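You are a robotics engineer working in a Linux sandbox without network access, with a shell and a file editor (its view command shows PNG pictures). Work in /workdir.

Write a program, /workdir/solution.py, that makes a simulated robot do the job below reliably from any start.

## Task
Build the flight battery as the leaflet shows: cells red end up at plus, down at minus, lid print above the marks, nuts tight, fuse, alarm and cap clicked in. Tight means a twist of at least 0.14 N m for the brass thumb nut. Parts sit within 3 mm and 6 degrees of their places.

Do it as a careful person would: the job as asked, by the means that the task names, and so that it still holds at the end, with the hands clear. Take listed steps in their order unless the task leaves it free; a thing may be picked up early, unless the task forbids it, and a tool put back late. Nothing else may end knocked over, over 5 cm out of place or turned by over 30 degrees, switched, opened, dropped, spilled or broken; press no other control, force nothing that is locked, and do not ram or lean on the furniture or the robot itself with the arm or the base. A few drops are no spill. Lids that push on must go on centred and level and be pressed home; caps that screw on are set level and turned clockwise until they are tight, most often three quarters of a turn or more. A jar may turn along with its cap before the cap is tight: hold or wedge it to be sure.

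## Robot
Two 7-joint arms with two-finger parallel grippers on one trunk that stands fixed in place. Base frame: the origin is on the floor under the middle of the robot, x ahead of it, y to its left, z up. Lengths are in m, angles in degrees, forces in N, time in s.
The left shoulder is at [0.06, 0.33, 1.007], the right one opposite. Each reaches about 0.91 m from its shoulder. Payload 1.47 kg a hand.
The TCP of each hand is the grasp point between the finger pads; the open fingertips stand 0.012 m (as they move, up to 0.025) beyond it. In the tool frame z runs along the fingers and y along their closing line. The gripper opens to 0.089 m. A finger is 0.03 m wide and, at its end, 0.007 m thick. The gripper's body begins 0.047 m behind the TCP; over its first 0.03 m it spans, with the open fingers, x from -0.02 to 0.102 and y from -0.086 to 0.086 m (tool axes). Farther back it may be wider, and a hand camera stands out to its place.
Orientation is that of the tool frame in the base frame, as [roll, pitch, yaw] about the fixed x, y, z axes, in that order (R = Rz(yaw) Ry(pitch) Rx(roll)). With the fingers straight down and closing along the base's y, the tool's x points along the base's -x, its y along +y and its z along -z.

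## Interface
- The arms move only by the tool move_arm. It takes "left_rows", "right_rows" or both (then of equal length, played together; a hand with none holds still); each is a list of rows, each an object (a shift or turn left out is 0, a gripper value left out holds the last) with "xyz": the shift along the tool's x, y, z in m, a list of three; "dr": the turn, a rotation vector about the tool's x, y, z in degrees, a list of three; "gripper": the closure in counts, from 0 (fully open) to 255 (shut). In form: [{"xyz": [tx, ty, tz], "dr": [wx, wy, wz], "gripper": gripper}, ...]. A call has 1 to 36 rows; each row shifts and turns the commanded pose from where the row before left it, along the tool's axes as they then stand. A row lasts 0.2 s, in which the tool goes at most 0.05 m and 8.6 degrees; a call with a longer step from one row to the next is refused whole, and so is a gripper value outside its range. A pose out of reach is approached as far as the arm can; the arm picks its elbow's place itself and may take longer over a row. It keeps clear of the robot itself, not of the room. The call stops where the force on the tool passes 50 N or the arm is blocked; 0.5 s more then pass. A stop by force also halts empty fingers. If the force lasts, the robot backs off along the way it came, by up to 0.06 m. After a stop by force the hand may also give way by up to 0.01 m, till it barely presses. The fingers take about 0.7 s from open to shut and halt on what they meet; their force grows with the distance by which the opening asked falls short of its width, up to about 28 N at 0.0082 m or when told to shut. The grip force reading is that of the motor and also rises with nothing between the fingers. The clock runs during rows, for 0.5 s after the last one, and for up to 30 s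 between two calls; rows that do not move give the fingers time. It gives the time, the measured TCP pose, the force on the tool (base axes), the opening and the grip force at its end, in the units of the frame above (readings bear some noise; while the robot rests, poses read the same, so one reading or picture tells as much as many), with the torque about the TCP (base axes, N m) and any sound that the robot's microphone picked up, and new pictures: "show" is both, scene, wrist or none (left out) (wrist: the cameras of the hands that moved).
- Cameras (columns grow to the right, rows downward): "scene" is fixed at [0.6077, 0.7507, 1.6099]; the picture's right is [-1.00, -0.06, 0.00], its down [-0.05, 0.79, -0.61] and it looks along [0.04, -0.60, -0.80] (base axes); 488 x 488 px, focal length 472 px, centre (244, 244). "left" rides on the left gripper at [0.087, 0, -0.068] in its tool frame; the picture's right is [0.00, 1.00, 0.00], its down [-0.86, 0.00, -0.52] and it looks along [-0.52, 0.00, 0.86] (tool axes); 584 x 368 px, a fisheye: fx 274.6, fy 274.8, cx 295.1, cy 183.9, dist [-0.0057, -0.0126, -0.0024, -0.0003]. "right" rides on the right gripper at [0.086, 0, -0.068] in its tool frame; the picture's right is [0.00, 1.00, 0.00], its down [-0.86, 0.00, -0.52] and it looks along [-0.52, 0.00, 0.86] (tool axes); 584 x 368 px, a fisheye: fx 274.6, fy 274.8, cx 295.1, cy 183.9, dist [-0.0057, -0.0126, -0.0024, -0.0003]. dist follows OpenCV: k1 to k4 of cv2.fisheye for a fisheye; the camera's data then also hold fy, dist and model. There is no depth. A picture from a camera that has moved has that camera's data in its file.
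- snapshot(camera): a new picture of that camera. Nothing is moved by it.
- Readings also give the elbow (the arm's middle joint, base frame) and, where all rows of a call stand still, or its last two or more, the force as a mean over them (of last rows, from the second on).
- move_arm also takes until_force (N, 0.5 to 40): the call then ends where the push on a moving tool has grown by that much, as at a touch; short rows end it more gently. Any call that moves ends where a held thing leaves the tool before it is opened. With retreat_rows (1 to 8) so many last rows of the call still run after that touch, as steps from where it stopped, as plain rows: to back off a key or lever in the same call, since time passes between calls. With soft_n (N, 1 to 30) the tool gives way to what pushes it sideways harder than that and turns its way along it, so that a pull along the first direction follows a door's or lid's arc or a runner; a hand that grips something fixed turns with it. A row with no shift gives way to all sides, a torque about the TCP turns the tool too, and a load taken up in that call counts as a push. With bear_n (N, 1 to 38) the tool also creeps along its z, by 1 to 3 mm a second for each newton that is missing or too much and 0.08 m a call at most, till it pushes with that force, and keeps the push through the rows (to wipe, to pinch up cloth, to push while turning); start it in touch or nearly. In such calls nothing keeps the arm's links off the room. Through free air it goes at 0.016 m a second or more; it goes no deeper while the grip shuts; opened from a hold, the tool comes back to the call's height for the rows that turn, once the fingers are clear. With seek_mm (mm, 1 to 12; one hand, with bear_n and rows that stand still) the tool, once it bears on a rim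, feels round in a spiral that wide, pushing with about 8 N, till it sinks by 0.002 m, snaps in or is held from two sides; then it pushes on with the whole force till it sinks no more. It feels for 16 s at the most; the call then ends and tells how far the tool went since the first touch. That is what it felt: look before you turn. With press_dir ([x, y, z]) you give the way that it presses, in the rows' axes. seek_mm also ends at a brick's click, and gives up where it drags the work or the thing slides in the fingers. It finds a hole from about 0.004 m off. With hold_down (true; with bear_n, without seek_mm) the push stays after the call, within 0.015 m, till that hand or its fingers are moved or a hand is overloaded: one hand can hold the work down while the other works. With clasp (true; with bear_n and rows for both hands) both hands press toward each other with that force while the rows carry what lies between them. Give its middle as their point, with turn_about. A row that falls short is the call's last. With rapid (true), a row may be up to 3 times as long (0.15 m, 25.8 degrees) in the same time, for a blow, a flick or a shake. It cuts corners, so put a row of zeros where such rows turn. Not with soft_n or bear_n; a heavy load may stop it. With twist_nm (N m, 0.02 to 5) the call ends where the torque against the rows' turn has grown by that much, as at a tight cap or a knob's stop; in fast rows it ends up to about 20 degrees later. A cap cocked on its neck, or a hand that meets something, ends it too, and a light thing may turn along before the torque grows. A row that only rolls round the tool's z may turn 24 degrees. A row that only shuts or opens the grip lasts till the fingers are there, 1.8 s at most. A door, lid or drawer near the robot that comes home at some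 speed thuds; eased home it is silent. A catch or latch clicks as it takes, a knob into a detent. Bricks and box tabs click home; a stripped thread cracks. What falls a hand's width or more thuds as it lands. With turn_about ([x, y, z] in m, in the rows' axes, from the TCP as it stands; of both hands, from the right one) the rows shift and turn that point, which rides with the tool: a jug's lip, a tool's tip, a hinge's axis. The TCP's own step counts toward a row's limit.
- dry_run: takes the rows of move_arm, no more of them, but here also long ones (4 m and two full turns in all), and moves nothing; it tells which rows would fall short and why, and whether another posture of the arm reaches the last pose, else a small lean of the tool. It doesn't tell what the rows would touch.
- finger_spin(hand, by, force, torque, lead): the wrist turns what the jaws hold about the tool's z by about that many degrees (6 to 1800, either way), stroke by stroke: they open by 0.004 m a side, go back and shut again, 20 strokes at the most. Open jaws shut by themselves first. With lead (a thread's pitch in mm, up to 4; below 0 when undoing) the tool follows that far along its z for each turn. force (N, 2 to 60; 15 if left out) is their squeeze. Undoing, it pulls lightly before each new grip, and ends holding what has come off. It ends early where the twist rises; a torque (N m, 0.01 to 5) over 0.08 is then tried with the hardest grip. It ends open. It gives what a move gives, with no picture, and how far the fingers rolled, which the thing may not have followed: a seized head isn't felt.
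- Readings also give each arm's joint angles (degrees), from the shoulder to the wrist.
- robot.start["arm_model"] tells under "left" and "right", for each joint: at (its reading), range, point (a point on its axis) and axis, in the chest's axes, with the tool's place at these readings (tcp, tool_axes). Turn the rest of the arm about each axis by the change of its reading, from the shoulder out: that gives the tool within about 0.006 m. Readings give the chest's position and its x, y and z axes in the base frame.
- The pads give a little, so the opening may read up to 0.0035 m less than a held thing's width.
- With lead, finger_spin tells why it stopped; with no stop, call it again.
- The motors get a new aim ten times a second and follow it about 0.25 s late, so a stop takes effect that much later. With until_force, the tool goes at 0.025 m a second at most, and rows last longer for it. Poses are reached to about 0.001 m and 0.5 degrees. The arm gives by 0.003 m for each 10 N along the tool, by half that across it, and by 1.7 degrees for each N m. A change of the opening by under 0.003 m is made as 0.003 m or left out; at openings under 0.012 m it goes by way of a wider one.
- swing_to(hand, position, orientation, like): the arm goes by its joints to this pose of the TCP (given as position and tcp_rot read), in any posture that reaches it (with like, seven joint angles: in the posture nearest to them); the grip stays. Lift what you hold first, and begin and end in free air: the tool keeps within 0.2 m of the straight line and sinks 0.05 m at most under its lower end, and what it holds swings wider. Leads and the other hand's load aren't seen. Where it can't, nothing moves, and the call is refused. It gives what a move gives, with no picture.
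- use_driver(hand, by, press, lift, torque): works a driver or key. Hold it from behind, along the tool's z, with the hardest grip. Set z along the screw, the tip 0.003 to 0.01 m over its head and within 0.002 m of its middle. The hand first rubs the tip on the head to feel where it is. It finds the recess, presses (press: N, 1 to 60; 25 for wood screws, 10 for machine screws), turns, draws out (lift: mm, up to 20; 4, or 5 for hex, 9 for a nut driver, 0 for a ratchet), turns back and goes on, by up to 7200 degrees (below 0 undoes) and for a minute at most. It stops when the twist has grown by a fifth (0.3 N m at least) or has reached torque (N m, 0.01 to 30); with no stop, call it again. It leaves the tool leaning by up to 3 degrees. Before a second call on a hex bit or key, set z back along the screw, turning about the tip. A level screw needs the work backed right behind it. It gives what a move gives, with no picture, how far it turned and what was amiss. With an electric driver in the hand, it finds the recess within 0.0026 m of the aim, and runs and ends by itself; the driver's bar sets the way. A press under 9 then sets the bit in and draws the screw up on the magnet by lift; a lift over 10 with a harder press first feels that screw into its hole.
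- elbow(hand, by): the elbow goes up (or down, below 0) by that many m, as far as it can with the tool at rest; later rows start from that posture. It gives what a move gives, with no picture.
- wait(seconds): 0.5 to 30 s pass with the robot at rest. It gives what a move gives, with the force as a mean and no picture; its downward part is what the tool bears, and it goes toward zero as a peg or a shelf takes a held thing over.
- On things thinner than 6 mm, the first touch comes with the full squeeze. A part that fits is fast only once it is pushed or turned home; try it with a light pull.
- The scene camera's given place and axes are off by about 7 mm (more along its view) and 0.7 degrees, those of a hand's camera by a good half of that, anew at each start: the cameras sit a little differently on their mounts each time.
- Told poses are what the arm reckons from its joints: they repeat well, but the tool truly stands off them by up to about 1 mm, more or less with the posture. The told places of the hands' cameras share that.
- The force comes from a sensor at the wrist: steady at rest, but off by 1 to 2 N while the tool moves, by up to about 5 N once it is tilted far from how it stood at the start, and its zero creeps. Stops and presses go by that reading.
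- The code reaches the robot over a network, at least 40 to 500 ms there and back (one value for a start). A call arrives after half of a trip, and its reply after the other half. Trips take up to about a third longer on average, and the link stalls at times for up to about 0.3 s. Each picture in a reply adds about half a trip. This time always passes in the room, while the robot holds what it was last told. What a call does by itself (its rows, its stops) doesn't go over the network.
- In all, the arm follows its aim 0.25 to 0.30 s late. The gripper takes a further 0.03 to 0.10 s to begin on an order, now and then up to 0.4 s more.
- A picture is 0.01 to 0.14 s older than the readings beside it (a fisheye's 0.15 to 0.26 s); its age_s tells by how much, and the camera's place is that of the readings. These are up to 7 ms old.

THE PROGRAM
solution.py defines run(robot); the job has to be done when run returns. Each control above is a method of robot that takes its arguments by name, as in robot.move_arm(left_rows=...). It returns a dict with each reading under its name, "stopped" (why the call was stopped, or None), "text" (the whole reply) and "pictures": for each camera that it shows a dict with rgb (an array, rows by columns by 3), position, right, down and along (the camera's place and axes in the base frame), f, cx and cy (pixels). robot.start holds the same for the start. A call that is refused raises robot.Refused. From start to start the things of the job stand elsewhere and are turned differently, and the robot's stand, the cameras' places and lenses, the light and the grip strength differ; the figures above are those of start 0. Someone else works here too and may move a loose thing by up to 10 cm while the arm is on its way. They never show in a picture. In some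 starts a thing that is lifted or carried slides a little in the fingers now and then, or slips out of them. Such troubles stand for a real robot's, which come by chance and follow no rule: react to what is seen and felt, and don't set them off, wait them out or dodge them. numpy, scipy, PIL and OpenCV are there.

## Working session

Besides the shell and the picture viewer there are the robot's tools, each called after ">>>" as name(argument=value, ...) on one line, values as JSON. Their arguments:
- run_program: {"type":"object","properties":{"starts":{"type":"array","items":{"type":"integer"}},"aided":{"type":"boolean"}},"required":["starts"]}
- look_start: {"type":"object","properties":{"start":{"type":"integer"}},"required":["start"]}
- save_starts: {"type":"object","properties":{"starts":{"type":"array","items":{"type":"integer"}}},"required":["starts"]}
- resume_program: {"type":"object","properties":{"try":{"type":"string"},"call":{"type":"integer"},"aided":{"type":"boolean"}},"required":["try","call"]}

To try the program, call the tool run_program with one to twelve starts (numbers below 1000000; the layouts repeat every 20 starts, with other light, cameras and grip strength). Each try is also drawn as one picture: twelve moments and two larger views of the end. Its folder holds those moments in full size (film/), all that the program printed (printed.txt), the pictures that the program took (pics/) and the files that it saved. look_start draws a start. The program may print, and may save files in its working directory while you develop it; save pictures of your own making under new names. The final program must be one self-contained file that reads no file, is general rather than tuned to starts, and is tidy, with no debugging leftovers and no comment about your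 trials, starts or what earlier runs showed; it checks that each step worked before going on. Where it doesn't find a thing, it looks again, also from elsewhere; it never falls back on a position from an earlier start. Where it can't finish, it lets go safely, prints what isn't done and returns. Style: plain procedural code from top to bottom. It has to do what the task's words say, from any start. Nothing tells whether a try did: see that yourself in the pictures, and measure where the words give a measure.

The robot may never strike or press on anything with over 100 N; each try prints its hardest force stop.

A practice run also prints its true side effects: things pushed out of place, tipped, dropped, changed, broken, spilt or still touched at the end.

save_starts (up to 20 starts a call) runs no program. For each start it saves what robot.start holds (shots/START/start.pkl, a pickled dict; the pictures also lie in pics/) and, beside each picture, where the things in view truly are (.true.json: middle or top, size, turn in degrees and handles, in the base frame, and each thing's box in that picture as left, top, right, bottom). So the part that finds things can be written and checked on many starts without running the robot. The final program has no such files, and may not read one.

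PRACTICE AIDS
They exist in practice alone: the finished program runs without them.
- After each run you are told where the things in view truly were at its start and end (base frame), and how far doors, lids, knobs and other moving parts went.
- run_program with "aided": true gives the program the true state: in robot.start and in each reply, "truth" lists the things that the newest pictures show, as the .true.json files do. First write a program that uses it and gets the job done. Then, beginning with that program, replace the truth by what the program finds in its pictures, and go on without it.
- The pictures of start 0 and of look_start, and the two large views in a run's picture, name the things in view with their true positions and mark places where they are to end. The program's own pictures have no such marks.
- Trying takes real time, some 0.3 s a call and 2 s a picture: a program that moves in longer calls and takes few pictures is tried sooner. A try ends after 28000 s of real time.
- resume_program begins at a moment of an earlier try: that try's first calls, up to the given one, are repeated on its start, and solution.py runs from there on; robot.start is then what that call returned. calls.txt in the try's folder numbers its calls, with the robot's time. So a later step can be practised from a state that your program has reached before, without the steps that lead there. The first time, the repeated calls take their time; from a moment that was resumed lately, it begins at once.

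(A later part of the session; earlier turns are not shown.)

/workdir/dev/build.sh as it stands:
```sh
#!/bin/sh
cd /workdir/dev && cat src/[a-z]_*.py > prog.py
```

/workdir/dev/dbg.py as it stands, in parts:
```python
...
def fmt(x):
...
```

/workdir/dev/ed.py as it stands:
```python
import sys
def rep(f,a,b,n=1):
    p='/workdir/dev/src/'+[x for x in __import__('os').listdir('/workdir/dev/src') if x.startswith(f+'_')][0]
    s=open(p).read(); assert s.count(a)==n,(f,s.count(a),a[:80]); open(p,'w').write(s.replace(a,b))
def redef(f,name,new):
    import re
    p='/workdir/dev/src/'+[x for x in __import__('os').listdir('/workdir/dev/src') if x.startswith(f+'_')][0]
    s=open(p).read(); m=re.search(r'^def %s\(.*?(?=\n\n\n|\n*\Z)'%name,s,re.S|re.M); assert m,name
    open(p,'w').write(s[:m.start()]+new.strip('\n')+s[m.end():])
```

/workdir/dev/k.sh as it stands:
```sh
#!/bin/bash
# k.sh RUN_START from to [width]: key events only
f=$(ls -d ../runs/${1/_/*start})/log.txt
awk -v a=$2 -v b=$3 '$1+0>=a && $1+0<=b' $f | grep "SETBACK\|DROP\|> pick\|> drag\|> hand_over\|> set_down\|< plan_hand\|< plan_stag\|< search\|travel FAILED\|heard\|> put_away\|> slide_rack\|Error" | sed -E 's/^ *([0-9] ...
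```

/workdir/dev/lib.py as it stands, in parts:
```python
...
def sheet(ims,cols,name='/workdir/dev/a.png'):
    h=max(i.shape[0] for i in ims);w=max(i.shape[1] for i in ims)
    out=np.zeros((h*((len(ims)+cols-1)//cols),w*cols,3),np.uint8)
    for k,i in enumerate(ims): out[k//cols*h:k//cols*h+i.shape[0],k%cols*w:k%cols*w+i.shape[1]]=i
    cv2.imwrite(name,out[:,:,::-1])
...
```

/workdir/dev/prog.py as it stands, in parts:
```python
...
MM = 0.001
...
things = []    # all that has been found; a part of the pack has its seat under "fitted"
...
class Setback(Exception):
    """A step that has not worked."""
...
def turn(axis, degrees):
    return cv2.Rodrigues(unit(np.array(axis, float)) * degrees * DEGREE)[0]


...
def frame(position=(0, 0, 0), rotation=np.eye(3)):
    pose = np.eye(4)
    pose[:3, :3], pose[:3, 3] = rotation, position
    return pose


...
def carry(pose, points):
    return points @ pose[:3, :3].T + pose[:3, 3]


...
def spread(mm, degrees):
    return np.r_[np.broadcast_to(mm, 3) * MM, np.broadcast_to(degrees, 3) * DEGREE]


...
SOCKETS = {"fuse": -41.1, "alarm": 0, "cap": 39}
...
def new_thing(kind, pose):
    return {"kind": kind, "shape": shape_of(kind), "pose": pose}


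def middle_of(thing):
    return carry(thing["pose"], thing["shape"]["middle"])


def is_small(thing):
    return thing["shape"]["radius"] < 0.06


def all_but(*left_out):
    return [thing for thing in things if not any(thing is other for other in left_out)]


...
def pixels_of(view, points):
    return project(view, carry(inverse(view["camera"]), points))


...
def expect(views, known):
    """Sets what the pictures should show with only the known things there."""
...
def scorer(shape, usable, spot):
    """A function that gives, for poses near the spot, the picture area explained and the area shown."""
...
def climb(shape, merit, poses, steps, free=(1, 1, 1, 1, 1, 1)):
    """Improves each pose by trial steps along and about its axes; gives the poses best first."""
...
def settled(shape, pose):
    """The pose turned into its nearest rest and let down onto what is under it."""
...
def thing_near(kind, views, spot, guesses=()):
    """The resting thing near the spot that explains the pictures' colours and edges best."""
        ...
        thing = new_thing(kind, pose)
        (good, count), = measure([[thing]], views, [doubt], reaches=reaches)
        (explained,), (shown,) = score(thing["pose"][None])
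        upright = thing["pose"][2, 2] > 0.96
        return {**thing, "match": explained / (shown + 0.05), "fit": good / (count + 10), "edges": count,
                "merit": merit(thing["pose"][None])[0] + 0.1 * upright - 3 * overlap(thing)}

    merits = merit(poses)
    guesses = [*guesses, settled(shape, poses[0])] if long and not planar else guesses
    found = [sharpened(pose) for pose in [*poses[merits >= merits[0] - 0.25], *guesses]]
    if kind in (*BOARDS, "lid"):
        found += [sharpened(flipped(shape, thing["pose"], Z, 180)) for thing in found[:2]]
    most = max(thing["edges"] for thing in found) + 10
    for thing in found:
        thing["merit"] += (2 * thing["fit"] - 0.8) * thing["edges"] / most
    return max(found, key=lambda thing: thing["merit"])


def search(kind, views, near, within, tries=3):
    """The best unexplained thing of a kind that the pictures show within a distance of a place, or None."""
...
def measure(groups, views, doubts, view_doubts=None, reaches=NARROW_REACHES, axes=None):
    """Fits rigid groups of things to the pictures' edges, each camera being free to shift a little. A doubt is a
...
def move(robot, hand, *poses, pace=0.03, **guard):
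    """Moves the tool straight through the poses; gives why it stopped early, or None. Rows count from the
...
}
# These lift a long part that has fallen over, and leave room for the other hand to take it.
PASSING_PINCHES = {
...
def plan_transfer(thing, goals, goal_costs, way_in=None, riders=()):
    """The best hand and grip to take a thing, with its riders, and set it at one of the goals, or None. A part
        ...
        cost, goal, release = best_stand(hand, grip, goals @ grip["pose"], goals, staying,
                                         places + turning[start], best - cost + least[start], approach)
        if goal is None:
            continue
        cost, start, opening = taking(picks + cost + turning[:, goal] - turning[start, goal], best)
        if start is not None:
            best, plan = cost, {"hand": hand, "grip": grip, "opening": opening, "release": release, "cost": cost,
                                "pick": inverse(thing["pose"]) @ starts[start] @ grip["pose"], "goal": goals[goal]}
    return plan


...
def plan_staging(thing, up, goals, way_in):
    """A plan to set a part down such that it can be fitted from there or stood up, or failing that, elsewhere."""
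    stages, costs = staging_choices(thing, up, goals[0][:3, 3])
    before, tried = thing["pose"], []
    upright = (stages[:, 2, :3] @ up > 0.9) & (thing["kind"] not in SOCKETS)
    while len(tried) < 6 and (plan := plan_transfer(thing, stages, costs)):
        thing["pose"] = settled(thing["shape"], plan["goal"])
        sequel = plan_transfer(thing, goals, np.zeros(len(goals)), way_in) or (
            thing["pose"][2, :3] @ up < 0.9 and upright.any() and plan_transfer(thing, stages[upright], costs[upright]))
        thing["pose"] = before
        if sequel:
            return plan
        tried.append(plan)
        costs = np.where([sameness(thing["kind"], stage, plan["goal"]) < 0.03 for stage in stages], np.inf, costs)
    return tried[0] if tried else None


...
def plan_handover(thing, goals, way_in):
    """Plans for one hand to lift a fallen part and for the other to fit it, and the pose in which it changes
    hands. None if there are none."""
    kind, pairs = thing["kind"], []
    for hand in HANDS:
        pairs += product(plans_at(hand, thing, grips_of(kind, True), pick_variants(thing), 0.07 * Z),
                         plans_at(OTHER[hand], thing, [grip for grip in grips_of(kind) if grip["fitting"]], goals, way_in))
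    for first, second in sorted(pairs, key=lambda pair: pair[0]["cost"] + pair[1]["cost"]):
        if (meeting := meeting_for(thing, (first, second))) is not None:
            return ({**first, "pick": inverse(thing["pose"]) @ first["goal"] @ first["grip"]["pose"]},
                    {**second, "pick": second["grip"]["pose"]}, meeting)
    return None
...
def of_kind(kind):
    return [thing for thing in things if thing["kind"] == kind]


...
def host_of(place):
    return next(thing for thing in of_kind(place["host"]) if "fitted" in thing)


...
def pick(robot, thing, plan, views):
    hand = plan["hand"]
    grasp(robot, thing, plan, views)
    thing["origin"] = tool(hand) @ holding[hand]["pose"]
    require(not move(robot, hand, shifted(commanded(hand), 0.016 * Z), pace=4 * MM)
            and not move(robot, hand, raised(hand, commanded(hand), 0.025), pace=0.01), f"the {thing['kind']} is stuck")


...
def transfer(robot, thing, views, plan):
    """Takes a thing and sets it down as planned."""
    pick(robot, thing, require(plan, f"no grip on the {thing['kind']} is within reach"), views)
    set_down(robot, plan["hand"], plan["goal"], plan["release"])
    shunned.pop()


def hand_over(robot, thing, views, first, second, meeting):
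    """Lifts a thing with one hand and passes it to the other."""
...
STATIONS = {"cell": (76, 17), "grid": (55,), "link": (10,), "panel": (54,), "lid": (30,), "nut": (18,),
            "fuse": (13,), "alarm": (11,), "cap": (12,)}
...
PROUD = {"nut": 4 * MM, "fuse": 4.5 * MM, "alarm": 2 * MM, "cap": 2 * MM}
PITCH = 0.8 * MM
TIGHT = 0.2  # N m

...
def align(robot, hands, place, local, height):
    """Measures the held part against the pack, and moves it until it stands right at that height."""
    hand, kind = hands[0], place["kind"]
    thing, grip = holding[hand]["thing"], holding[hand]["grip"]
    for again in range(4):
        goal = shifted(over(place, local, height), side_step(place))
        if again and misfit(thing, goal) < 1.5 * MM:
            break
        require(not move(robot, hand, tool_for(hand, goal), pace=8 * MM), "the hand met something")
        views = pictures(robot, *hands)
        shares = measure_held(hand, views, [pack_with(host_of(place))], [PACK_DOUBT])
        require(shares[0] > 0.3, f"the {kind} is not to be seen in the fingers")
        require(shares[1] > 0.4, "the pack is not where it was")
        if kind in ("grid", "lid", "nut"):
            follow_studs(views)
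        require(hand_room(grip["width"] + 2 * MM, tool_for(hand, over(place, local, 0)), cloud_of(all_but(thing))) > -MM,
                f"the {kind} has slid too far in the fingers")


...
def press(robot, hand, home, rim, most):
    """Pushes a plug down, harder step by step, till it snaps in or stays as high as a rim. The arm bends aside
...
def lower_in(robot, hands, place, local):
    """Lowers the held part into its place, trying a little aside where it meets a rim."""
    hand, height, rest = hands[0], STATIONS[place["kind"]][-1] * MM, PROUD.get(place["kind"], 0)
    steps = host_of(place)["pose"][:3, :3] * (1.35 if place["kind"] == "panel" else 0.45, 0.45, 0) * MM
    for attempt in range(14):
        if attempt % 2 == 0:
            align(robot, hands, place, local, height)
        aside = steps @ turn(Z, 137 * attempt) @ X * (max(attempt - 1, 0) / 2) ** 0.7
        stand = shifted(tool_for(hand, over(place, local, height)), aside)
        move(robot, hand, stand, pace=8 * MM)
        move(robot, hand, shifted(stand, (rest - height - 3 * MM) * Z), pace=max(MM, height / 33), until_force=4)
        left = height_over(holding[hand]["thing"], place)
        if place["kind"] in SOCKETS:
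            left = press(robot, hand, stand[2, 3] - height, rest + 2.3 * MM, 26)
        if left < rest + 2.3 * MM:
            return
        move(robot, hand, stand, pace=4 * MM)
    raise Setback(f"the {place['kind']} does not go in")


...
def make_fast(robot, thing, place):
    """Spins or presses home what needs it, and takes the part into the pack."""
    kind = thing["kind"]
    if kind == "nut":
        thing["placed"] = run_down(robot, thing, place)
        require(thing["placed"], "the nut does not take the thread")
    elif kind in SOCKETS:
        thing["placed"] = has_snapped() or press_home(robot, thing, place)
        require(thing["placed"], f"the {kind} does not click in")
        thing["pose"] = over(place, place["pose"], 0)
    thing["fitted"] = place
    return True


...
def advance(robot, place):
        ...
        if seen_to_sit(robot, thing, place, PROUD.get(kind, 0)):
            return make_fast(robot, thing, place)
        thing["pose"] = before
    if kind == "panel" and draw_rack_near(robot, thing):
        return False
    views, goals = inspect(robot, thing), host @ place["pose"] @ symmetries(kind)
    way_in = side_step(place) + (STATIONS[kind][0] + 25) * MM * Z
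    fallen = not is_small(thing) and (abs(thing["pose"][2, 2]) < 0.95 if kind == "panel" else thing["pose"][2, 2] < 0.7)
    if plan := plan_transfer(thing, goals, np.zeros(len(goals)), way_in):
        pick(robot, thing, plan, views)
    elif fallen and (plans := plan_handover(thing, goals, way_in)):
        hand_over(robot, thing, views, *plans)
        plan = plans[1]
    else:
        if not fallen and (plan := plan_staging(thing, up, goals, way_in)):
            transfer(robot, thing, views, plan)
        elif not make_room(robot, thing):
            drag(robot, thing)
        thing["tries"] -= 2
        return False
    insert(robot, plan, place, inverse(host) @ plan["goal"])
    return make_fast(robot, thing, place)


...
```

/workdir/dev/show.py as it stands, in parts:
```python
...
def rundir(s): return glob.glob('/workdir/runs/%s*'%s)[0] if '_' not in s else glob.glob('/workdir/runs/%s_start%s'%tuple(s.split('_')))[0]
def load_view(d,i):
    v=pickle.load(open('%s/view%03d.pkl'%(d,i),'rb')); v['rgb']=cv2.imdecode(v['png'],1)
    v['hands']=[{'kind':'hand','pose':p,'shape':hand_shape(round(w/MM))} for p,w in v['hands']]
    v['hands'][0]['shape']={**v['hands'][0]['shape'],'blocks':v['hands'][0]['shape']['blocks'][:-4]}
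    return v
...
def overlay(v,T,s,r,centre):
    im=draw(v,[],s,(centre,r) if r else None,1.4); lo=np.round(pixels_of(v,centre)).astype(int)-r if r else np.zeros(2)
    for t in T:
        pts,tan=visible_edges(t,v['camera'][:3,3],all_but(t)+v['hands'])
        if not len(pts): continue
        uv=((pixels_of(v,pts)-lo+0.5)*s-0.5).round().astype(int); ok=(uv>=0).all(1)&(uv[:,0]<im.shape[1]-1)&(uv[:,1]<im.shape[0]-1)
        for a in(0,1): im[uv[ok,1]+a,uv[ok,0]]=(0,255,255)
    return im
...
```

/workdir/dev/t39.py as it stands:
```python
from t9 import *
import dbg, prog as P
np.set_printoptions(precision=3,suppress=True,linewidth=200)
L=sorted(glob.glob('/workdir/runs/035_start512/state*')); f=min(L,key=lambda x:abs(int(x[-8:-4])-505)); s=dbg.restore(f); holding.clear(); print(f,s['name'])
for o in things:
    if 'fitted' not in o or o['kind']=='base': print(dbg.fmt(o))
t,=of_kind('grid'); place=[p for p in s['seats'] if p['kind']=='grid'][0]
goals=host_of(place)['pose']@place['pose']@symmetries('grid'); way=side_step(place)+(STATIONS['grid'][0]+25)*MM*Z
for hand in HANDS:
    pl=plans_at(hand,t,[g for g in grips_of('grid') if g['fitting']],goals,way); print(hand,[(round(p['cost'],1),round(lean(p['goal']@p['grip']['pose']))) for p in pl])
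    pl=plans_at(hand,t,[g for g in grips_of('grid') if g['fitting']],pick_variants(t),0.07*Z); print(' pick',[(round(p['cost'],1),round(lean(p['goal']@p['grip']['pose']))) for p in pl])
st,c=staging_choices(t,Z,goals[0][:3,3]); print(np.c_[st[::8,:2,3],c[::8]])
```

```bash
cd /workdir/dev; echo "518"; ./k.sh 035_518 1040 2000 135 | grep -v "< stage\|handover None" | head -50; echo 503; ./k.sh 035_503 400 520 135
```

```text
518
1044 DROP panel[572 70 925] up[-0.01 -0. 1. ] yaw-133.0
1046 SETBACK offer the panel slipped out of the fingers
1076 < search panel[598 47 744] up[ 0.01 -1. 0.03] yaw-133 3s
1108 > drag(panel[599 47 741] up[-0. 1. -0.] yaw47.1)
1108 SETBACK drag no hand gets at the panel
1146 > drag(panel[598 48 744] up[0. 1. 0.08] yaw47.1)
1161 > drag(panel[630 62 741] up[-0. -1. -0.] yaw-132.8)
1161 SETBACK drag no hand gets at the panel
1191 < search nut[ 498. -212 748] up[-0.07 -0.26 0.96] yaw157 
1198 > drag(panel[621 4 741] up[ 0. -1. 0.] yaw-132.3)
1223 > drag(panel[684 15 741] up[ 0. -1. 0.] yaw47.0)
1241 < handover plan
1241 > hand_over(panel[677 -37 741] up[ 0. 1. -0.] yaw-133 plan(right c0 Z place lean 0) plan(left c3 Y place lean 0 open 8/8) P[ 565 -
1241 > pick(panel[677 -37 741] up[ 0. 1. -0.] yaw-133 plan(right c0 Z place lean 0))
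1310 < search panel[618 7 740] up[-0. 1. 0.] yaw-132 
1319 < handover plan
1319 > hand_over(panel[619 8 741] up[ 0. -1. 0.] yaw-132 plan(left c0 Z place lean 0) plan(right c3 Y place lean 0 open 8/8) P[ 550. -2
1319 > pick(panel[619 8 741] up[ 0. -1. 0.] yaw-132 plan(left c0 Z place lean 0))
1442 SETBACK lower_in the panel does not go in
1442 > put_away(right)
1447 > set_down(right P[640. 30. 740.] z[-0. -0. 1.] x[-0.64 -0.77 -0. ] 0.0190)
1455 . move_arm right [613 -2. 883] heard: thud
1485 < search panel[680 -3 741] up[ 0. -1. -0.01] yaw-129 
1493 < handover plan
1493 > hand_over(panel[680 -3 741] up[ 0. -1. 0.] yaw-129 plan(right c0 Z place lean 0) plan(left c2 Y place lean 0 open 8/8) P[ 550. -
1493 > pick(panel[680 -3 741] up[ 0. -1. 0.] yaw-129 plan(right c0 Z place lean 0))
1507 SETBACK grasp the fingers did not close on the panel
1544 < handover plan
1544 > hand_over(panel[674 2 741] up[-0. -1. -0.] yaw50 plan(left c0 Z place lean 0) plan(right c3 Y place lean 0 open 8/8) P[ 550. -21
1544 > pick(panel[674 2 741] up[-0. -1. -0.] yaw50 plan(left c0 Z place lean 0))
1665 SETBACK lower_in the panel does not go in
1665 > put_away(right)
1670 > set_down(right P[640. 30. 740.] z[0. 0. 1.] x[ 0.64 0.77 -0. ] 0.0190)
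1716 > pick(panel[639 31 784] up[ 0. -0. 1.] yaw-129 plan(left c1 Y place lean 0))
1765 > pick(lid[ 828 -264 758. ] up[ 0. -0. 1.] yaw-87 plan(right c6 X place lean 23))
1776 > set_down(right P[700. -30. 740.] z[ 0. -0. 1.] x[ 0.34 -0.94 -0. ] 0.0290)
1795 > pick(lid[700 -29 750. ] up[0. 0. 1.] yaw-69 plan(right c1 Y place lean 0))
1846 > pick(nut[ 497 -214 747] up[-0. -0. 1.] yaw-12 plan(right c0 Y place lean 0))
1917 > pick(nut[ 596. -115 747] up[ 0. -0. -1.] yaw-23 plan(left c18 Y place lean 30))
1930 > set_down(left P[585 -25 760. ] z[-0.77 -0.64 0. ] x[-0. -0. -1.] 0.0360)
1956 < search nut[578 -26 750] up[ 0.42 -0.34 -0.84] yaw-155 
1956 > pick(nut[578 -26 751] up[ 0.42 -0.34 -0.84] yaw-155 plan(left c14 Y place lean 6))
1970 > set_down(left P[645 34 750. ] z[-0.77 -0.64 0. ] x[-0. -0. -1.] 0.0360)
1994 < search nut[635 31 750] up[ 0.47 0.02 -0.88] yaw-36 
1994 > pick(nut[635 31 751] up[ 0.47 0.02 -0.88] yaw-36 plan(right c15 Y place lean 12))
2000 SETBACK grasp the nut is not where it was
503
413 > pick(cell[634 180 783. ] up[ 0. -0. -1.] yaw157 plan(left c0 Y place lean 0))
466 < search grid[ 791 -358 744] up[-0. -0.01 -1. ] yaw-84 4s
466 < handover None
466 > drag(grid[ 791 -358 746] up[-0. -0.01 -1. ] yaw-84.9)
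466 SETBACK drag no hand gets at the grid
496 < search grid[ 722 -368 759] up[0. 0. 1.] yaw79 3s
506 > pick(grid[ 722 -369 760] up[-0. 0. 1.] yaw79 plan(right c1 Y place lean 6))
516 SETBACK pick the grid slipped out of the fingers
```

```bash
cd /workdir/dev; ./k.sh 035_518 2000 2400 135 | grep -v "< stage\|handover None" | head -24; awk '$1+0>=1352 && $1+0<=1385' ../runs/035_start518/log.txt | grep -v "views\|misfit\|align" | cut -c1-190 | head -30
```

```text
2000 SETBACK grasp the nut is not where it was
2030 < search nut[637 32. 750. ] up[ 1. -0.03 -0.07] yaw-168 
2045 > pick(nut[637 32 750. ] up[ 1. -0.03 -0. ] yaw124 plan(right c7 Y place lean 18))
2059 > set_down(right P[580 -28 741] z[-0 -0.18 0.98] x[0.49 0.85 0.21] 0.0360)
2086 > pick(nut[581 -27 747] up[0. 0. 1.] yaw-95 plan(left c0 Y place lean 0))
2212 > pick(fuse[ 671 -371 752. ] up[0. 1. 0.] yaw-120 plan(right c6 X place lean 89))
2225 DROP fuse[ 618 -171 867] up[-0.41 -0.72 0.56] yaw160.8
2227 . swing_to right [ 610 -164 889] heard: thud, thud
2227 SETBACK offer the fuse slipped out of the fingers
2257 < search None 
2257 SETBACK advance no loose fuse is to be seen
2285 < search None 
2285 SETBACK advance no loose fuse is to be seen
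2313 < search None 
2313 SETBACK advance no loose fuse is to be seen
2341 < search None 
2341 SETBACK advance no loose fuse is to be seen
2369 < search None 
2369 SETBACK advance no loose fuse is to be seen
2397 < search None 
2397 SETBACK advance no loose fuse is to be seen
1352 2291    . move_arm left [ 549.6 -242.6  927.3] F [0.3, 0.7, 0.5] T [0.02, 0.06, -0.04] w89.1  
1353 2294   < let_go = None 
1354 2296  < hand_over = None 
1354 2296  > insert(plan(right c3.0 Y place lean 0 open 8/8) seat(panel [ 0. 16.  7.]) P[ 0.  16.2  7. ] z[-0. -0.  1.] x[-1.  0.  0.])
1354 2296   > offer(right seat(panel [ 0. 16.  7.]) P[ 0.  16.2  7. ] z[-0. -0.  1.] x[-1.  0.  0.])
1361 2306    measure#231 is_there grid 191/224 d[-0.48 -0.19 -0.22] r[ 0.  0. -0.]
1362 2309    > watch(right seat(panel [ 0. 16.  7.]) P[ 0.  16.2  7. ] z[-0. -0.  1.] x[-1.  0.  0.])
1364 2314    < watch = True 
1368 2318     measure#232 measure_held panel 287/295 d[0.22 0.11 0.25] r[-0.4  0.6 -0.3]; base 252/443 d[ 1.35 -0.48 -0.38] r[-0.  -0.  -0.6]
1372 2322     measure#233 measure_held panel 294/299 d[ 0.12 -0.08  0.4 ] r[ 0.1  0.1 -0.3]; base 284/460 d[ 0.65 -0.16 -0.34] r[-0.  -0.  -0.4]
1372 2322   < offer = [right,left] 
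1372 2322   > lower_in([right,left] seat(panel [ 0. 16.  7.]) P[ 0.  16.2  7. ] z[-0. -0.  1.] x[-1.  0.  0.])
1376 2325     measure#234 measure_held panel 230/250 d[-0.19 -0.18 -0.1 ] r[ 0.2  0.1 -0.2]; base 279/429 d[-0.17  0.18 -0.19] r[-0.  -0.  -0.1]
1378 2327    . move_arm right [509.7  77.7 891.3] F [-0.6, -0.5, -2.2] T [0.18, 0.03, 0.29] w3.1 stopped in row 8 (right hand): TOUCH 
1378 2329    < height_over(panel[539.  108.8 836.7] up[-0.   -0.01  1.  ] yaw-133.7 m0.51 f0.67 seat(panel [ 0. 16.  7.])) = 0.0454 
1381 2332    . move_arm right [509.5  78.4 893.3] F [-1.1, 0.2, -0.6] T [0.31, -0.04, 0.22] w3.1 stopped in row 7 (right hand): TOUCH 
1381 2335    < height_over(panel[539.4 108.9 838.7] up[-0.  0.  1.] yaw-134.2 m0.51 f0.67 seat(panel [ 0. 16.  7.])) = 0.0474 
```

```bash
cd /workdir/dev; awk '$1+0>=1385 && $1+0<=1442' ../runs/035_start518/log.txt | grep "measure#\|TOUCH" | sed -E 's/stopped in row//; s/\(right hand\): TOUCH//; s/ +/ /g' | cut -c1-150 | head -24; python3 show.py 035_518 3 0.1 m234; cat show.py | head -30
```

```text
1386 2338 measure#235 measure_held panel 233/254 d[0.28 0.07 0.25] r[ 0.3 0.3 -0.2]; base 250/406 d[ 0.63 -0.67 -0.32] r[-0. -0. -0.3]
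1388 2341 . move_arm right [509.9 77.5 849.2] F [-1.5, 0.7, -0.8] T [0.2, 0.01, 0.22] w3.1 33 
1391 2352 . move_arm right [510.7 78.2 849. ] F [-0.8, -0.8, -0.4] T [0.19, -0.01, 0.09] w3.1 34 
1396 2366 measure#236 measure_held panel 238/255 d[ 0.2 0.14 -0.61] r[ 0.3 0.7 -0.2]; base 260/421 d[ 0.3 0.34 -0.26] r[-0. -0. 0.2]
1398 2368 . move_arm right [508.3 75.3 894.4] F [-0.3, -1.1, 0.0] T [0.1, 0.04, 0.0] w2.7 7 
1401 2373 . move_arm right [512. 79.1 893.8] F [0.7, 0.6, -1.0] T [0.33, -0.22, 0.0] w2.7 8 
1406 2379 measure#237 measure_held panel 229/256 d[-0.03 0.08 0.13] r[ 0.4 0.4 -0.2]; base 272/420 d[-0.32 -0.22 -0.29] r[-0. -0. -0.]
1408 2381 . move_arm right [508.7 77.5 849.2] F [-0.6, -1.3, 0.0] T [0.14, -0.06, 0.03] w2.7 35 
1411 2393 . move_arm right [509.4 74.9 894.4] F [-0.6, -1.2, -0.4] T [0.15, 0.01, 0.01] w2.7 7 
1416 2399 measure#238 measure_held panel 228/255 d[-0.08 0.02 -0.27] r[ 0.4 0.4 -0.2]; base 268/415 d[ 0.16 -0.03 -0.27] r[-0. -0. -0.]
1418 2401 . move_arm right [512. 79.5 893.1] F [-1.2, -1.0, -0.1] T [0.33, -0.24, 0.05] w2.7 8 
1421 2406 . move_arm right [506.9 74.4 894.3] F [-0.3, -1.2, -0.6] T [0.13, 0.0, 0.0] w2.7 5 
1426 2411 measure#239 measure_held panel 227/257 d[-0.07 -0.03 0.22] r[ 0.4 0.5 -0.2]; base 279/421 d[-0.09 -0.02 -0.31] r[-0. -0. -0.1]
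1428 2414 . move_arm right [511.8 78.1 894. ] F [-0.6, -0.9, 0.2] T [0.35, -0.19, 0.04] w2.7 7 
1431 2418 . move_arm right [509.9 78.6 849. ] F [-0.8, -1.5, -0.4] T [0.19, -0.09, 0.03] w2.7 35 
1436 2432 measure#240 measure_held panel 230/256 d[-0.03 0.04 -0.13] r[ 0.5 0.4 -0.2]; base 280/420 d[ 0.02 0.2 -0.28] r[-0. -0. -0.]
1438 2434 . move_arm right [507.1 74.1 894.5] F [-0.3, -1.3, -0.3] T [0.16, -0.01, 0.01] w2.7 7 
1441 2438 . move_arm right [514.9 81.1 894.4] F [-0.5, -1.7, 0.0] T [0.32, -0.18, -0.02] w2.7 7 
# show.py run_dir scale radius m40 v12 ... : overlays of measures (m) or views (v) into a.png
from off import *
def rundir(s): return glob.glob('/workdir/runs/%s*'%s)[0] if '_' not in s else glob.glob('/workdir/runs/%s_start%s'%tuple(s.split('_')))[0]
def load_view(d,i):
    v=pickle.load(open('%s/view%03d.pkl'%(d,i),'rb')); v['rgb']=cv2.imdecode(v['png'],1)
    v['hands']=[{'kind':'hand','pose':p,'shape':hand_shape(round(w/MM))} for p,w in v['hands']]
    v['hands'][0]['shape']={**v['hands'][0]['shape'],'blocks':v['hands'][0]['shape']['blocks'][:-4]}
    return v
def load_meas(d,i):
    m=pickle.load(open('%s/meas%03d.pkl'%(d,i),'rb')); V=[load_view(d,k) for k in m['views']]
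    T=[new_thing(k,p) for k,b,p in m['targets']]; things[:]=[new_thing(k,p) for k,p in m['things'] if not any(k==t['kind'] and apart(p,t['pose'])<0.005 for t in T)]+T
    return m,V,T
def overlay(v,T,s,r,centre):
    im=draw(v,[],s,(centre,r) if r else None,1.4); lo=np.round(pixels_of(v,centre)).astype(int)-r if r else np.zeros(2)
    for t in T:
        pts,tan=visible_edges(t,v['camera'][:3,3],all_but(t)+v['hands'])
        if not len(pts): continue
        uv=((pixels_of(v,pts)-lo+0.5)*s-0.5).round().astype(int); ok=(uv>=0).all(1)&(uv[:,0]<im.shape[1]-1)&(uv[:,1]<im.shape[0]-1)
        for a in(0,1): im[uv[ok,1]+a,uv[ok,0]]=(0,255,255)
    return im
def refit_cameras(V,T,doubt=spread(2,0.4)):
    for v in V:
        tw=np.zeros(6); st=doubt**-2.0
        for reach in(7,5,3,2,1.5):
            cam=v['camera']@twisted(tw); M=np.diag(st); p=-st*tw
            for t in T:
                pts,tan=visible_edges(t,cam[:3,3],all_but(t)+v['hands']); k=in_picture(v,project(v,carry(inverse(cam),pts)),6)
                if k.any():
                    o,w,sl=edge_terms(v,cam,pts[k],tan[k],reach); J=-twist_terms(cam,pts[k],sl); M+=J.T@(J*w[:,None]); p+=J.T@(w*o)
            tw+=np.linalg.solve(M,p)Traceback (most recent call last):
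  File "/workdir/dev/show.py", line 33, in <module>
    d=rundir(sys.argv[1]); s=float(sys.argv[2]); r=int(sys.argv[3]); ims=[]
                                                   ~~~^^^^^^^^^^^^^
ValueError: invalid literal for int() with base 10: '0.1'
```

View /workdir/dev/a.png

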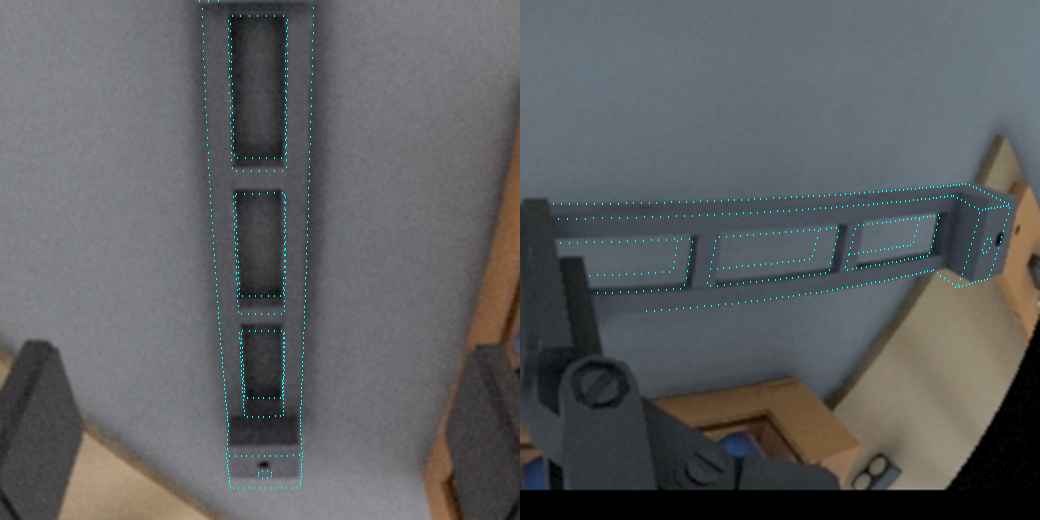

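```bash
cd /workdir/dev; python3 show.py 035_518 1.3 0 m236; awk '$1+0>=1385 && $1+0<=1395' ../runs/035_start518/log.txt | grep height_over | cut -c1-160;  grep -n "lower_in the panel" ../runs/035_start515/log.txt | cut -c1-100; awk '$1+0>=910 && $1+0<=981' ../runs/035_start515/log.txt | grep "height_over\|> insert" | sed -E 's/.*= //' | cut -c1-100 | tr '\n' ' '; awk '$1+0>=700 && $1+0<=775' ../runs/032_start400/log.txt | grep "height_over\|> insert" | sed -E 's/.*= //' | cut -c1-100 | tr '\n' ' '
```

```text
1388 2348    < height_over(panel[539.8 107.9 794.6] up[0. 0. 1.] yaw-133.9 m0.51 f0.67 seat(panel [ 0. 16.  7.])) = 0.0034 
1391 2360    < height_over(panel[540.8 108.5 794.5] up[0. 0. 1.] yaw-134.2 m0.51 f0.67 seat(panel [ 0. 16.  7.])) = 0.0033 
1029: 981 1547    SETBACK lower_in the panel does not go in
0.0029  0.0023  0.0030  0.0481  0.0471  0.0025  0.0025  0.0472  0.0474  0.0466  0.0470  0.0023  0.0469  0.0236  0.0031  0.0032  0.0033  0.0033  0.0025  0.0471  0.0469  0.0480  0.0467  
```

View /workdir/dev/a.png

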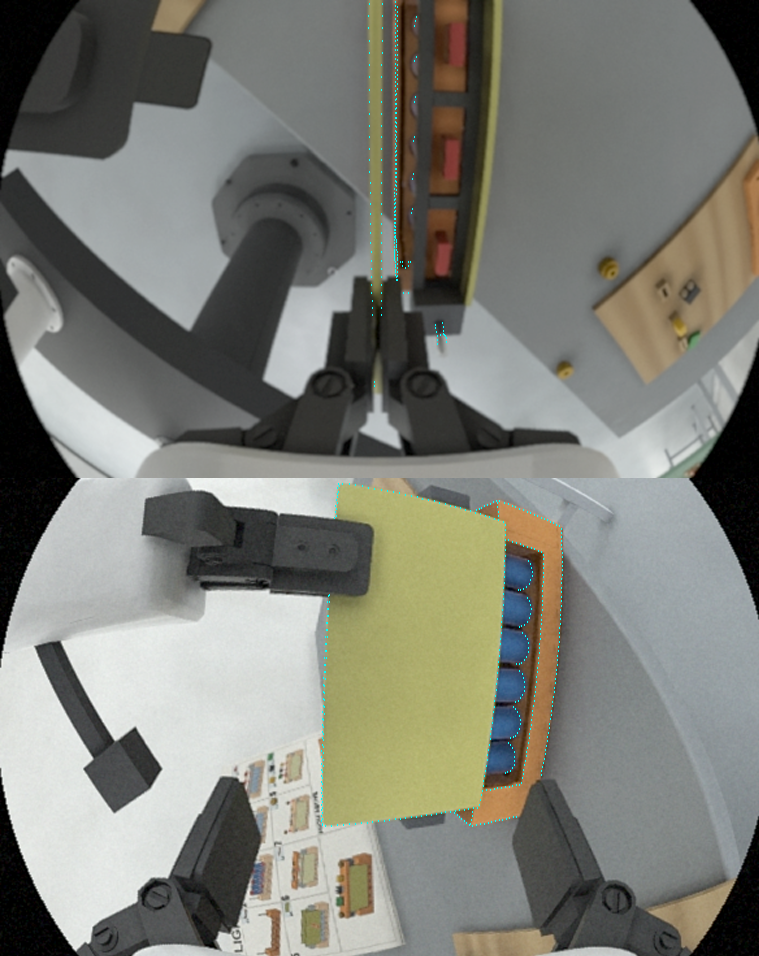

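```bash
cd /workdir/dev; cat > att3.py <<'EOF'
import sys,glob,re,collections,numpy as np
out=collections.defaultdict(list)
for pat in sys.argv[1:]:
  for d in sorted(glob.glob('/workdir/runs/%s*'%pat)):
    kind=None
    for l in open(d+'/log.txt'):
        m=re.search(r'> lower_in\(.*seat\((\w+)',l)
        if m: kind=m[1]
        elif kind and '< height_over' in l: out[kind].append(float(l.split('=')[-1])*1000)
        elif kind and ('< lower_in' in l or 'SETBACK' in l): kind=None
for k,v in out.items():
    c=collections.Counter(np.round(np.array(v)*2)/2); print(k,' '.join('%g:%d'%kv for kv in sorted(c.items())))
EOF
python3 att3.py 031 032 034 035;  python3 show.py 035_518 4 50 $(awk '$1+0>=1935 && $1+0<=1956' ../runs/035_start518/log.txt | grep views | sed -E 's/.*\(([0-9]+),.*/v\1/' | tail -3)
```

```text
cell -2:2 -1.5:18 -1:111 -0.5:97 -0:6 2:1 11:1
grid -2:1 -1.5:8 -1:22 -0.5:5 -0:2 46.5:1
link -0.5:7 0:8 0.5:46 1:36 1.5:7 2:3 2.5:2 3.5:3 4.5:1 5:2 5.5:4 6:1 9.5:2
panel -2.5:1 -1:3 -0.5:6 0:11 0.5:10 1:11 1.5:17 2:5 2.5:6 3:8 3.5:7 5:1 5.5:1 23.5:1 45.5:2 46:1 46.5:2 47:6 47.5:4 48:10 48.5:7 50:1
lid -0.5:16 -0:14 0.5:1 4:2 21.5:1 23.5:1 24:1
nut 2.5:3 3:1 3.5:9 4:7 4.5:14 5:23 5.5:4 8.5:3 9:6 9.5:1 10:3 10.5:7 11:1 11.5:1 12:6 12.5:3
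fuse 5.5:1 6:1 6.5:16 7:6 7.5:5
alarm 1.5:4 2:9 2.5:4 4.5:5 5:5 6:1 6.5:6 7:10 11.5:1
cap 0:1 1:1 1.5:1 2:9 2.5:8 3:2 3.5:1 6:1 6.5:1 7:1
```

View /workdir/dev/a.png

```text
read_image /workdir/dev/a.png failed: ret.returncode=1, ret.stderr=b'convert: the picture is 2336x4416 pixels; each side may be at most 4096\n'
```

```bash
cd /workdir/dev; cat > /tmp/e1.py <<'EOF'
from ed import *
rep('g','''PITCH = 0.8 * MM
''','''# How much higher than that it has surely passed the last rim, where that is more than 2.3 mm.
PAST_RIM = {"cell": 6 * MM, "panel": 7 * MM}
PITCH = 0.8 * MM
''')
rep('g','''    hand, height, rest = hands[0], STATIONS[place["kind"]][-1] * MM, PROUD.get(place["kind"], 0)
    steps = host_of(place)["pose"][:3, :3] * (1.35 if place["kind"] == "panel" else 0.45, 0.45, 0) * MM
''','''    hand, kind = hands[0], place["kind"]
    height, rest = STATIONS[kind][-1] * MM, PROUD.get(kind, 0)
    rim = rest + PAST_RIM.get(kind, 2.3 * MM)
    steps = host_of(place)["pose"][:3, :3] * (1.35 if kind == "panel" else 0.45, 0.45, 0) * MM
''')
rep('g','''        if place["kind"] in SOCKETS:
            left = press(robot, hand, stand[2, 3] - height, rest + 2.3 * MM, 26)
        if left < rest + 2.3 * MM:
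            return
        move(robot, hand, stand, pace=4 * MM)
    raise Setback(f"the {place['kind']} does not go in")''','''        if kind in SOCKETS:
            left = press(robot, hand, stand[2, 3] - height, rim, 26)
        if left < rim:
            return
        move(robot, hand, stand, pace=4 * MM)
    raise Setback(f"the {kind} does not go in")''')
EOF
PYTHONPATH=. python3 /tmp/e1.py; ./build.sh; sed -n 30,60p show.py; V=$(awk '$1+0>=1935 && $1+0<=1956' ../runs/035_start518/log.txt | grep views | sed -E 's/.*\(([0-9]+),.*/v\1:nut/' | tail -3); echo $V;  python3 show.py 035_518 4 40 $V
```

```text
            tw+=np.linalg.solve(M,p)
        v['camera']=v['camera']@twisted(tw); print('view',v['id'],'shift',tw[:3]*1000,np.degrees(tw[3:]))
if __name__=='__main__':
    d=rundir(sys.argv[1]); s=float(sys.argv[2]); r=int(sys.argv[3]); ims=[]
    for a in sys.argv[4:]:
        if a[0]=='m':
            m,V,T=load_meas(d,int(a[1:])); V=[{**v,'camera':c} for v,c in zip(V,m['refined'])] if 'refined' in m else V
            ims+=[overlay(v,T,s,r,middle_of(T[0])) for v in V]
        else:
            i,_,k=a[1:].partition(':'); v=load_view(d,int(i)); things[:]=[new_thing(*x) for x in v['things']]
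            c=min(of_kind(k),key=lambda t:np.linalg.norm(pixels_of(v,middle_of(t))-(292,184))) if k else None
            ims.append(overlay(v,things if a[0]=='v' else [],s,r if k else 0,middle_of(c) if k else np.zeros(3)))
    lib.sheet(ims,max(1,min(len(ims),1400//ims[0].shape[1])))
v402:nut v403:nut v404:nut
```

View /workdir/dev/a.png

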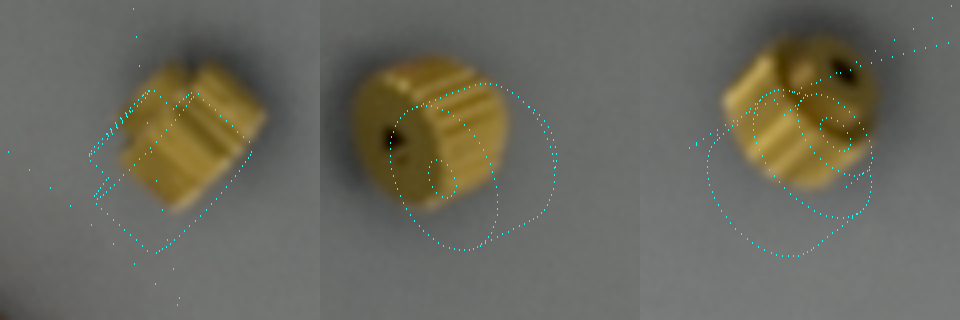

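```bash
cd /workdir/dev; cat > t40.py <<'EOF'
from show import *
import dbg
d=rundir(sys.argv[1]); V=[load_view(d,int(i)) for i in sys.argv[3:]]; kind=sys.argv[2]
things[:]=[new_thing(*x) for x in V[-1]['things']]
t=min(of_kind(kind),key=lambda t:np.linalg.norm(pixels_of(V[0],middle_of(t))-(292,184))+np.linalg.norm(pixels_of(V[1],middle_of(t))-(292,184))); things[:]=all_but(t); expect(V,things)
f=thing_near(kind,V,middle_of(t),[t['pose']]); print('all',dbg.fmt(f))
ims=[overlay(v,[f],4,40,middle_of(f)) for v in V]
for v in V: print(v['id'],dbg.fmt(thing_near(kind,[v],middle_of(f),[t['pose']])))
lib.sheet(ims,3)
EOF
python3 t40.py 035_518 nut 402 403 404; python3 t40.py 034_418 nut 294 295 296
```

```text
all nut[578.7 -28.6 749. ] up[ 0.98 -0.02  0.21] yaw-37.5 m0.65 f0.41
402 nut[577.5 -27.5 748.1] up[ 0.99 -0.01  0.13] yaw47.9 m0.83 f0.68
403 nut[578.8 -28.2 749. ] up[1.   0.   0.02] yaw-37.3 m0.81 f0.46
404 nut[576.1 -30.  747.2] up[-0.1  -0.08 -0.99] yaw-167.2 m0.64 f0.58
all nut[591.9 175.7 749.5] up[1.   0.   0.05] yaw134.4 m0.61 f0.49
294 nut[591.5 172.8 750. ] up[ 0.07 -0.42 -0.9 ] yaw-6.3 m0.66 f0.55
295 nut[593.6 177.3 748.2] up[ 0.14  0.27 -0.95] yaw63.4 m0.70 f0.61
296 nut[593.2 171.4 749.1] up[ 0.99 -0.01 -0.15] yaw53.3 m0.74 f0.51
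```

View /workdir/dev/a.png

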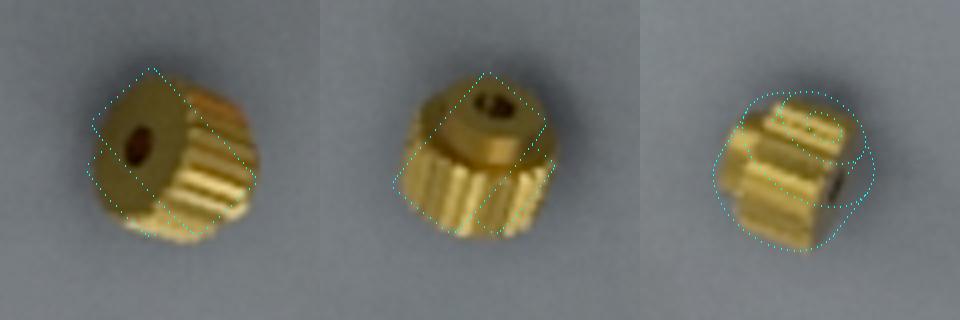

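```bash
cd /workdir/dev; cat > t41.py <<'EOF'
from show import *
import dbg
ims=[]
for run,ids in (('035_518',(402,403,404)),('034_418',(294,295,296))):
  d=rundir(run); V=[load_view(d,int(i)) for i in ids]; kind='nut'
  things[:]=[new_thing(*x) for x in V[-1]['things']]
  t=min(of_kind(kind),key=lambda t:np.linalg.norm(pixels_of(V[0],middle_of(t))-(292,184))+np.linalg.norm(pixels_of(V[1],middle_of(t))-(292,184))); things[:]=all_but(t); expect(V,things)
  f=thing_near(kind,V,middle_of(t),[t['pose']]); shape=f['shape']; spot=middle_of(f)
  score=scorer(shape,V,spot); R=[]
  for yaw in range(0,360,20):
    p=settled(shape,frame(spot,turn(Z,yaw)@turn(Y,90))@frame(-shape['middle']))
    p=climb(shape,lambda P:score(P)[0],p[None],np.array([2,1,0.5])*MM,(1,1,1,0,0,0))[0]
    g=new_thing(kind,p); s0=score(p[None])[0][0]; (good,count),=measure([[g]],V,[spread(3,8)],reaches=(4,3,2,1.5))
    R.append((good/(count+10),yaw,s0,g)); print('%d:%.2f/%.2f'%(yaw,s0,good/(count+10)),end=' ')
  g=max(R,key=lambda r:r[0])[3]; print('\n',dbg.fmt(g),g['pose'][:3,2])
  ims+=[overlay(v,[g],4,40,middle_of(g)) for v in V]
lib.sheet(ims,3)
EOF
python3 t41.py
```

```text
0:0.72/0.33 20:0.76/0.35 40:0.77/0.46 60:0.77/0.39 80:0.77/0.34 100:0.67/0.33 120:0.71/0.38 140:0.71/0.36 160:0.72/0.37 180:0.72/0.39 200:0.78/0.38 220:0.79/0.60 240:0.78/0.40 260:0.73/0.28 280:0.71/0.32 300:0.69/0.37 320:0.72/0.38 340:0.74/0.38 
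 nut[578.7 -27.3 748.3] up[-1.   -0.01  0.03] yaw-158.9 [-0.76 -0.65  0.03]
0:0.64/0.38 20:0.62/0.40 40:0.66/0.41 60:0.67/0.57 80:0.65/0.34 100:0.64/0.34 120:0.58/0.42 140:0.58/0.44 160:0.62/0.36 180:0.63/0.41 200:0.66/0.39 220:0.63/0.41 240:0.63/0.39 260:0.66/0.35 280:0.64/0.33 300:0.61/0.41 320:0.61/0.48 340:0.63/0.45 
 nut[591.9 173.  749.8] up[-1.   -0.01 -0.05] yaw-107.3 [ 0.48  0.88 -0.05]
```

View /workdir/dev/a.png

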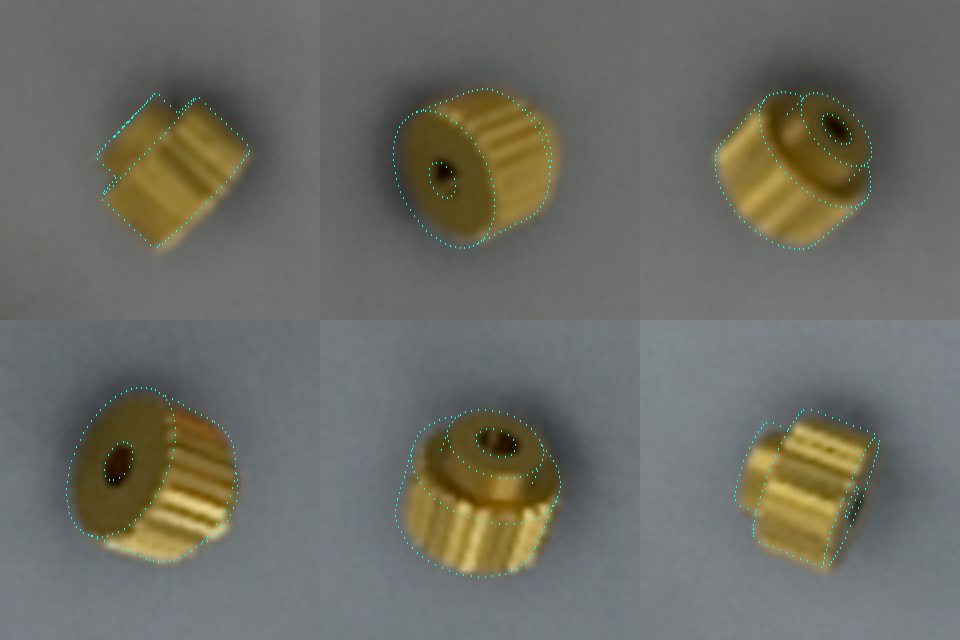

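```bash
cd /workdir/dev; cat > /tmp/e1.py <<'EOF'
from ed import *
rep('c','''    guesses = [*guesses, settled(shape, poses[0])] if long and not planar else guesses
''','''    if long and not planar:
        guesses = [*guesses, settled(shape, poses[0])]
    elif kind == "nut":  # its outline tells little of how it lies
        ways = [turn(Z, yaw) @ turn(Y, tilt) for yaw, tilt in ((0, 0), (0, 180), *product(range(0, 360, 20), [90]))]
        middle = carry(poses[0], shape["middle"])
        guesses = [*guesses, *[settled(shape, frame(middle - way @ shape["middle"], way)) for way in ways]]
''')
rep('e','''    """A plan to set a part down such that it can be fitted from there or stood up, or failing that, elsewhere."""''',
'''    """A plan to set a part down, or None, and whether the part can be fitted from there or stood up."""''')
rep('e','''            return plan
        tried.append(plan)''','''            return plan, True
        tried.append(plan)''')
rep('e','return tried[0] if tried else None','return tried[0] if tried else None, False')
rep('e','''    """Plans for one hand to lift a fallen part and''','''    """Plans for one hand to lift a long part and''')
rep('b','XXXX','XXXX',0) if False else None
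rep('e','# These lift a long part that has fallen over, and leave room for the other hand to take it.','# These lift a long part however it lies, and leave room for the other hand to take it.')
rep('g','''    if plan := plan_transfer(thing, goals, np.zeros(len(goals)), way_in):
        pick(robot, thing, plan, views)
    elif fallen and (plans := plan_handover(thing, goals, way_in)):
        hand_over(robot, thing, views, *plans)
        plan = plans[1]
    else:
        if not fallen and (plan := plan_staging(thing, up, goals, way_in)):
            transfer(robot, thing, views, plan)
''','''    plan = plan_transfer(thing, goals, np.zeros(len(goals)), way_in)
    staging, promising = (None, False) if plan or fallen else plan_staging(thing, up, goals, way_in)
    if plan:
        pick(robot, thing, plan, views)
    elif not promising and not is_small(thing) and (plans := plan_handover(thing, goals, way_in)):
        hand_over(robot, thing, views, *plans)
        plan = plans[1]
    else:
        if staging:
            transfer(robot, thing, views, staging)
''')
EOF
PYTHONPATH=. python3 /tmp/e1.py; ./build.sh; sed -i 's/plan=plan_staging(\(.*\)\*MM\*Z); s+=/plan=plan_staging(\1*MM*Z)[0]; s+=/' t9.py; grep -n "plan_staging" t*.py | cut -c1-120; python3 t40.py 035_518 nut 402 403 404 | head -1; python3 t40.py 034_418 nut 294 295 296 | head -1; cat >> t39.py <<'EOF'
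t0=time.time(); r=plan_handover(t,goals,way); print(dbg.fmt(r),time.time()-t0)
EOF
python3 t39.py | tail -1
```

```text
t35.py:27:        plan=plan_staging(t,up,goals,way)
t9.py:30:            plan=plan_staging(t,up,goals,side_step(place)+(STATIONS[kind][0]+25)*MM*Z)[0]; s+=' STAGE '+show(t,
all nut[577.8 -27.5 750.2] up[-1.   -0.01 -0.02] yaw66.0 m0.62 f0.52
all nut[591.9 175.7 749.5] up[1.   0.   0.05] yaw134.4 m0.61 f0.49
None 1.3295204639434814
```

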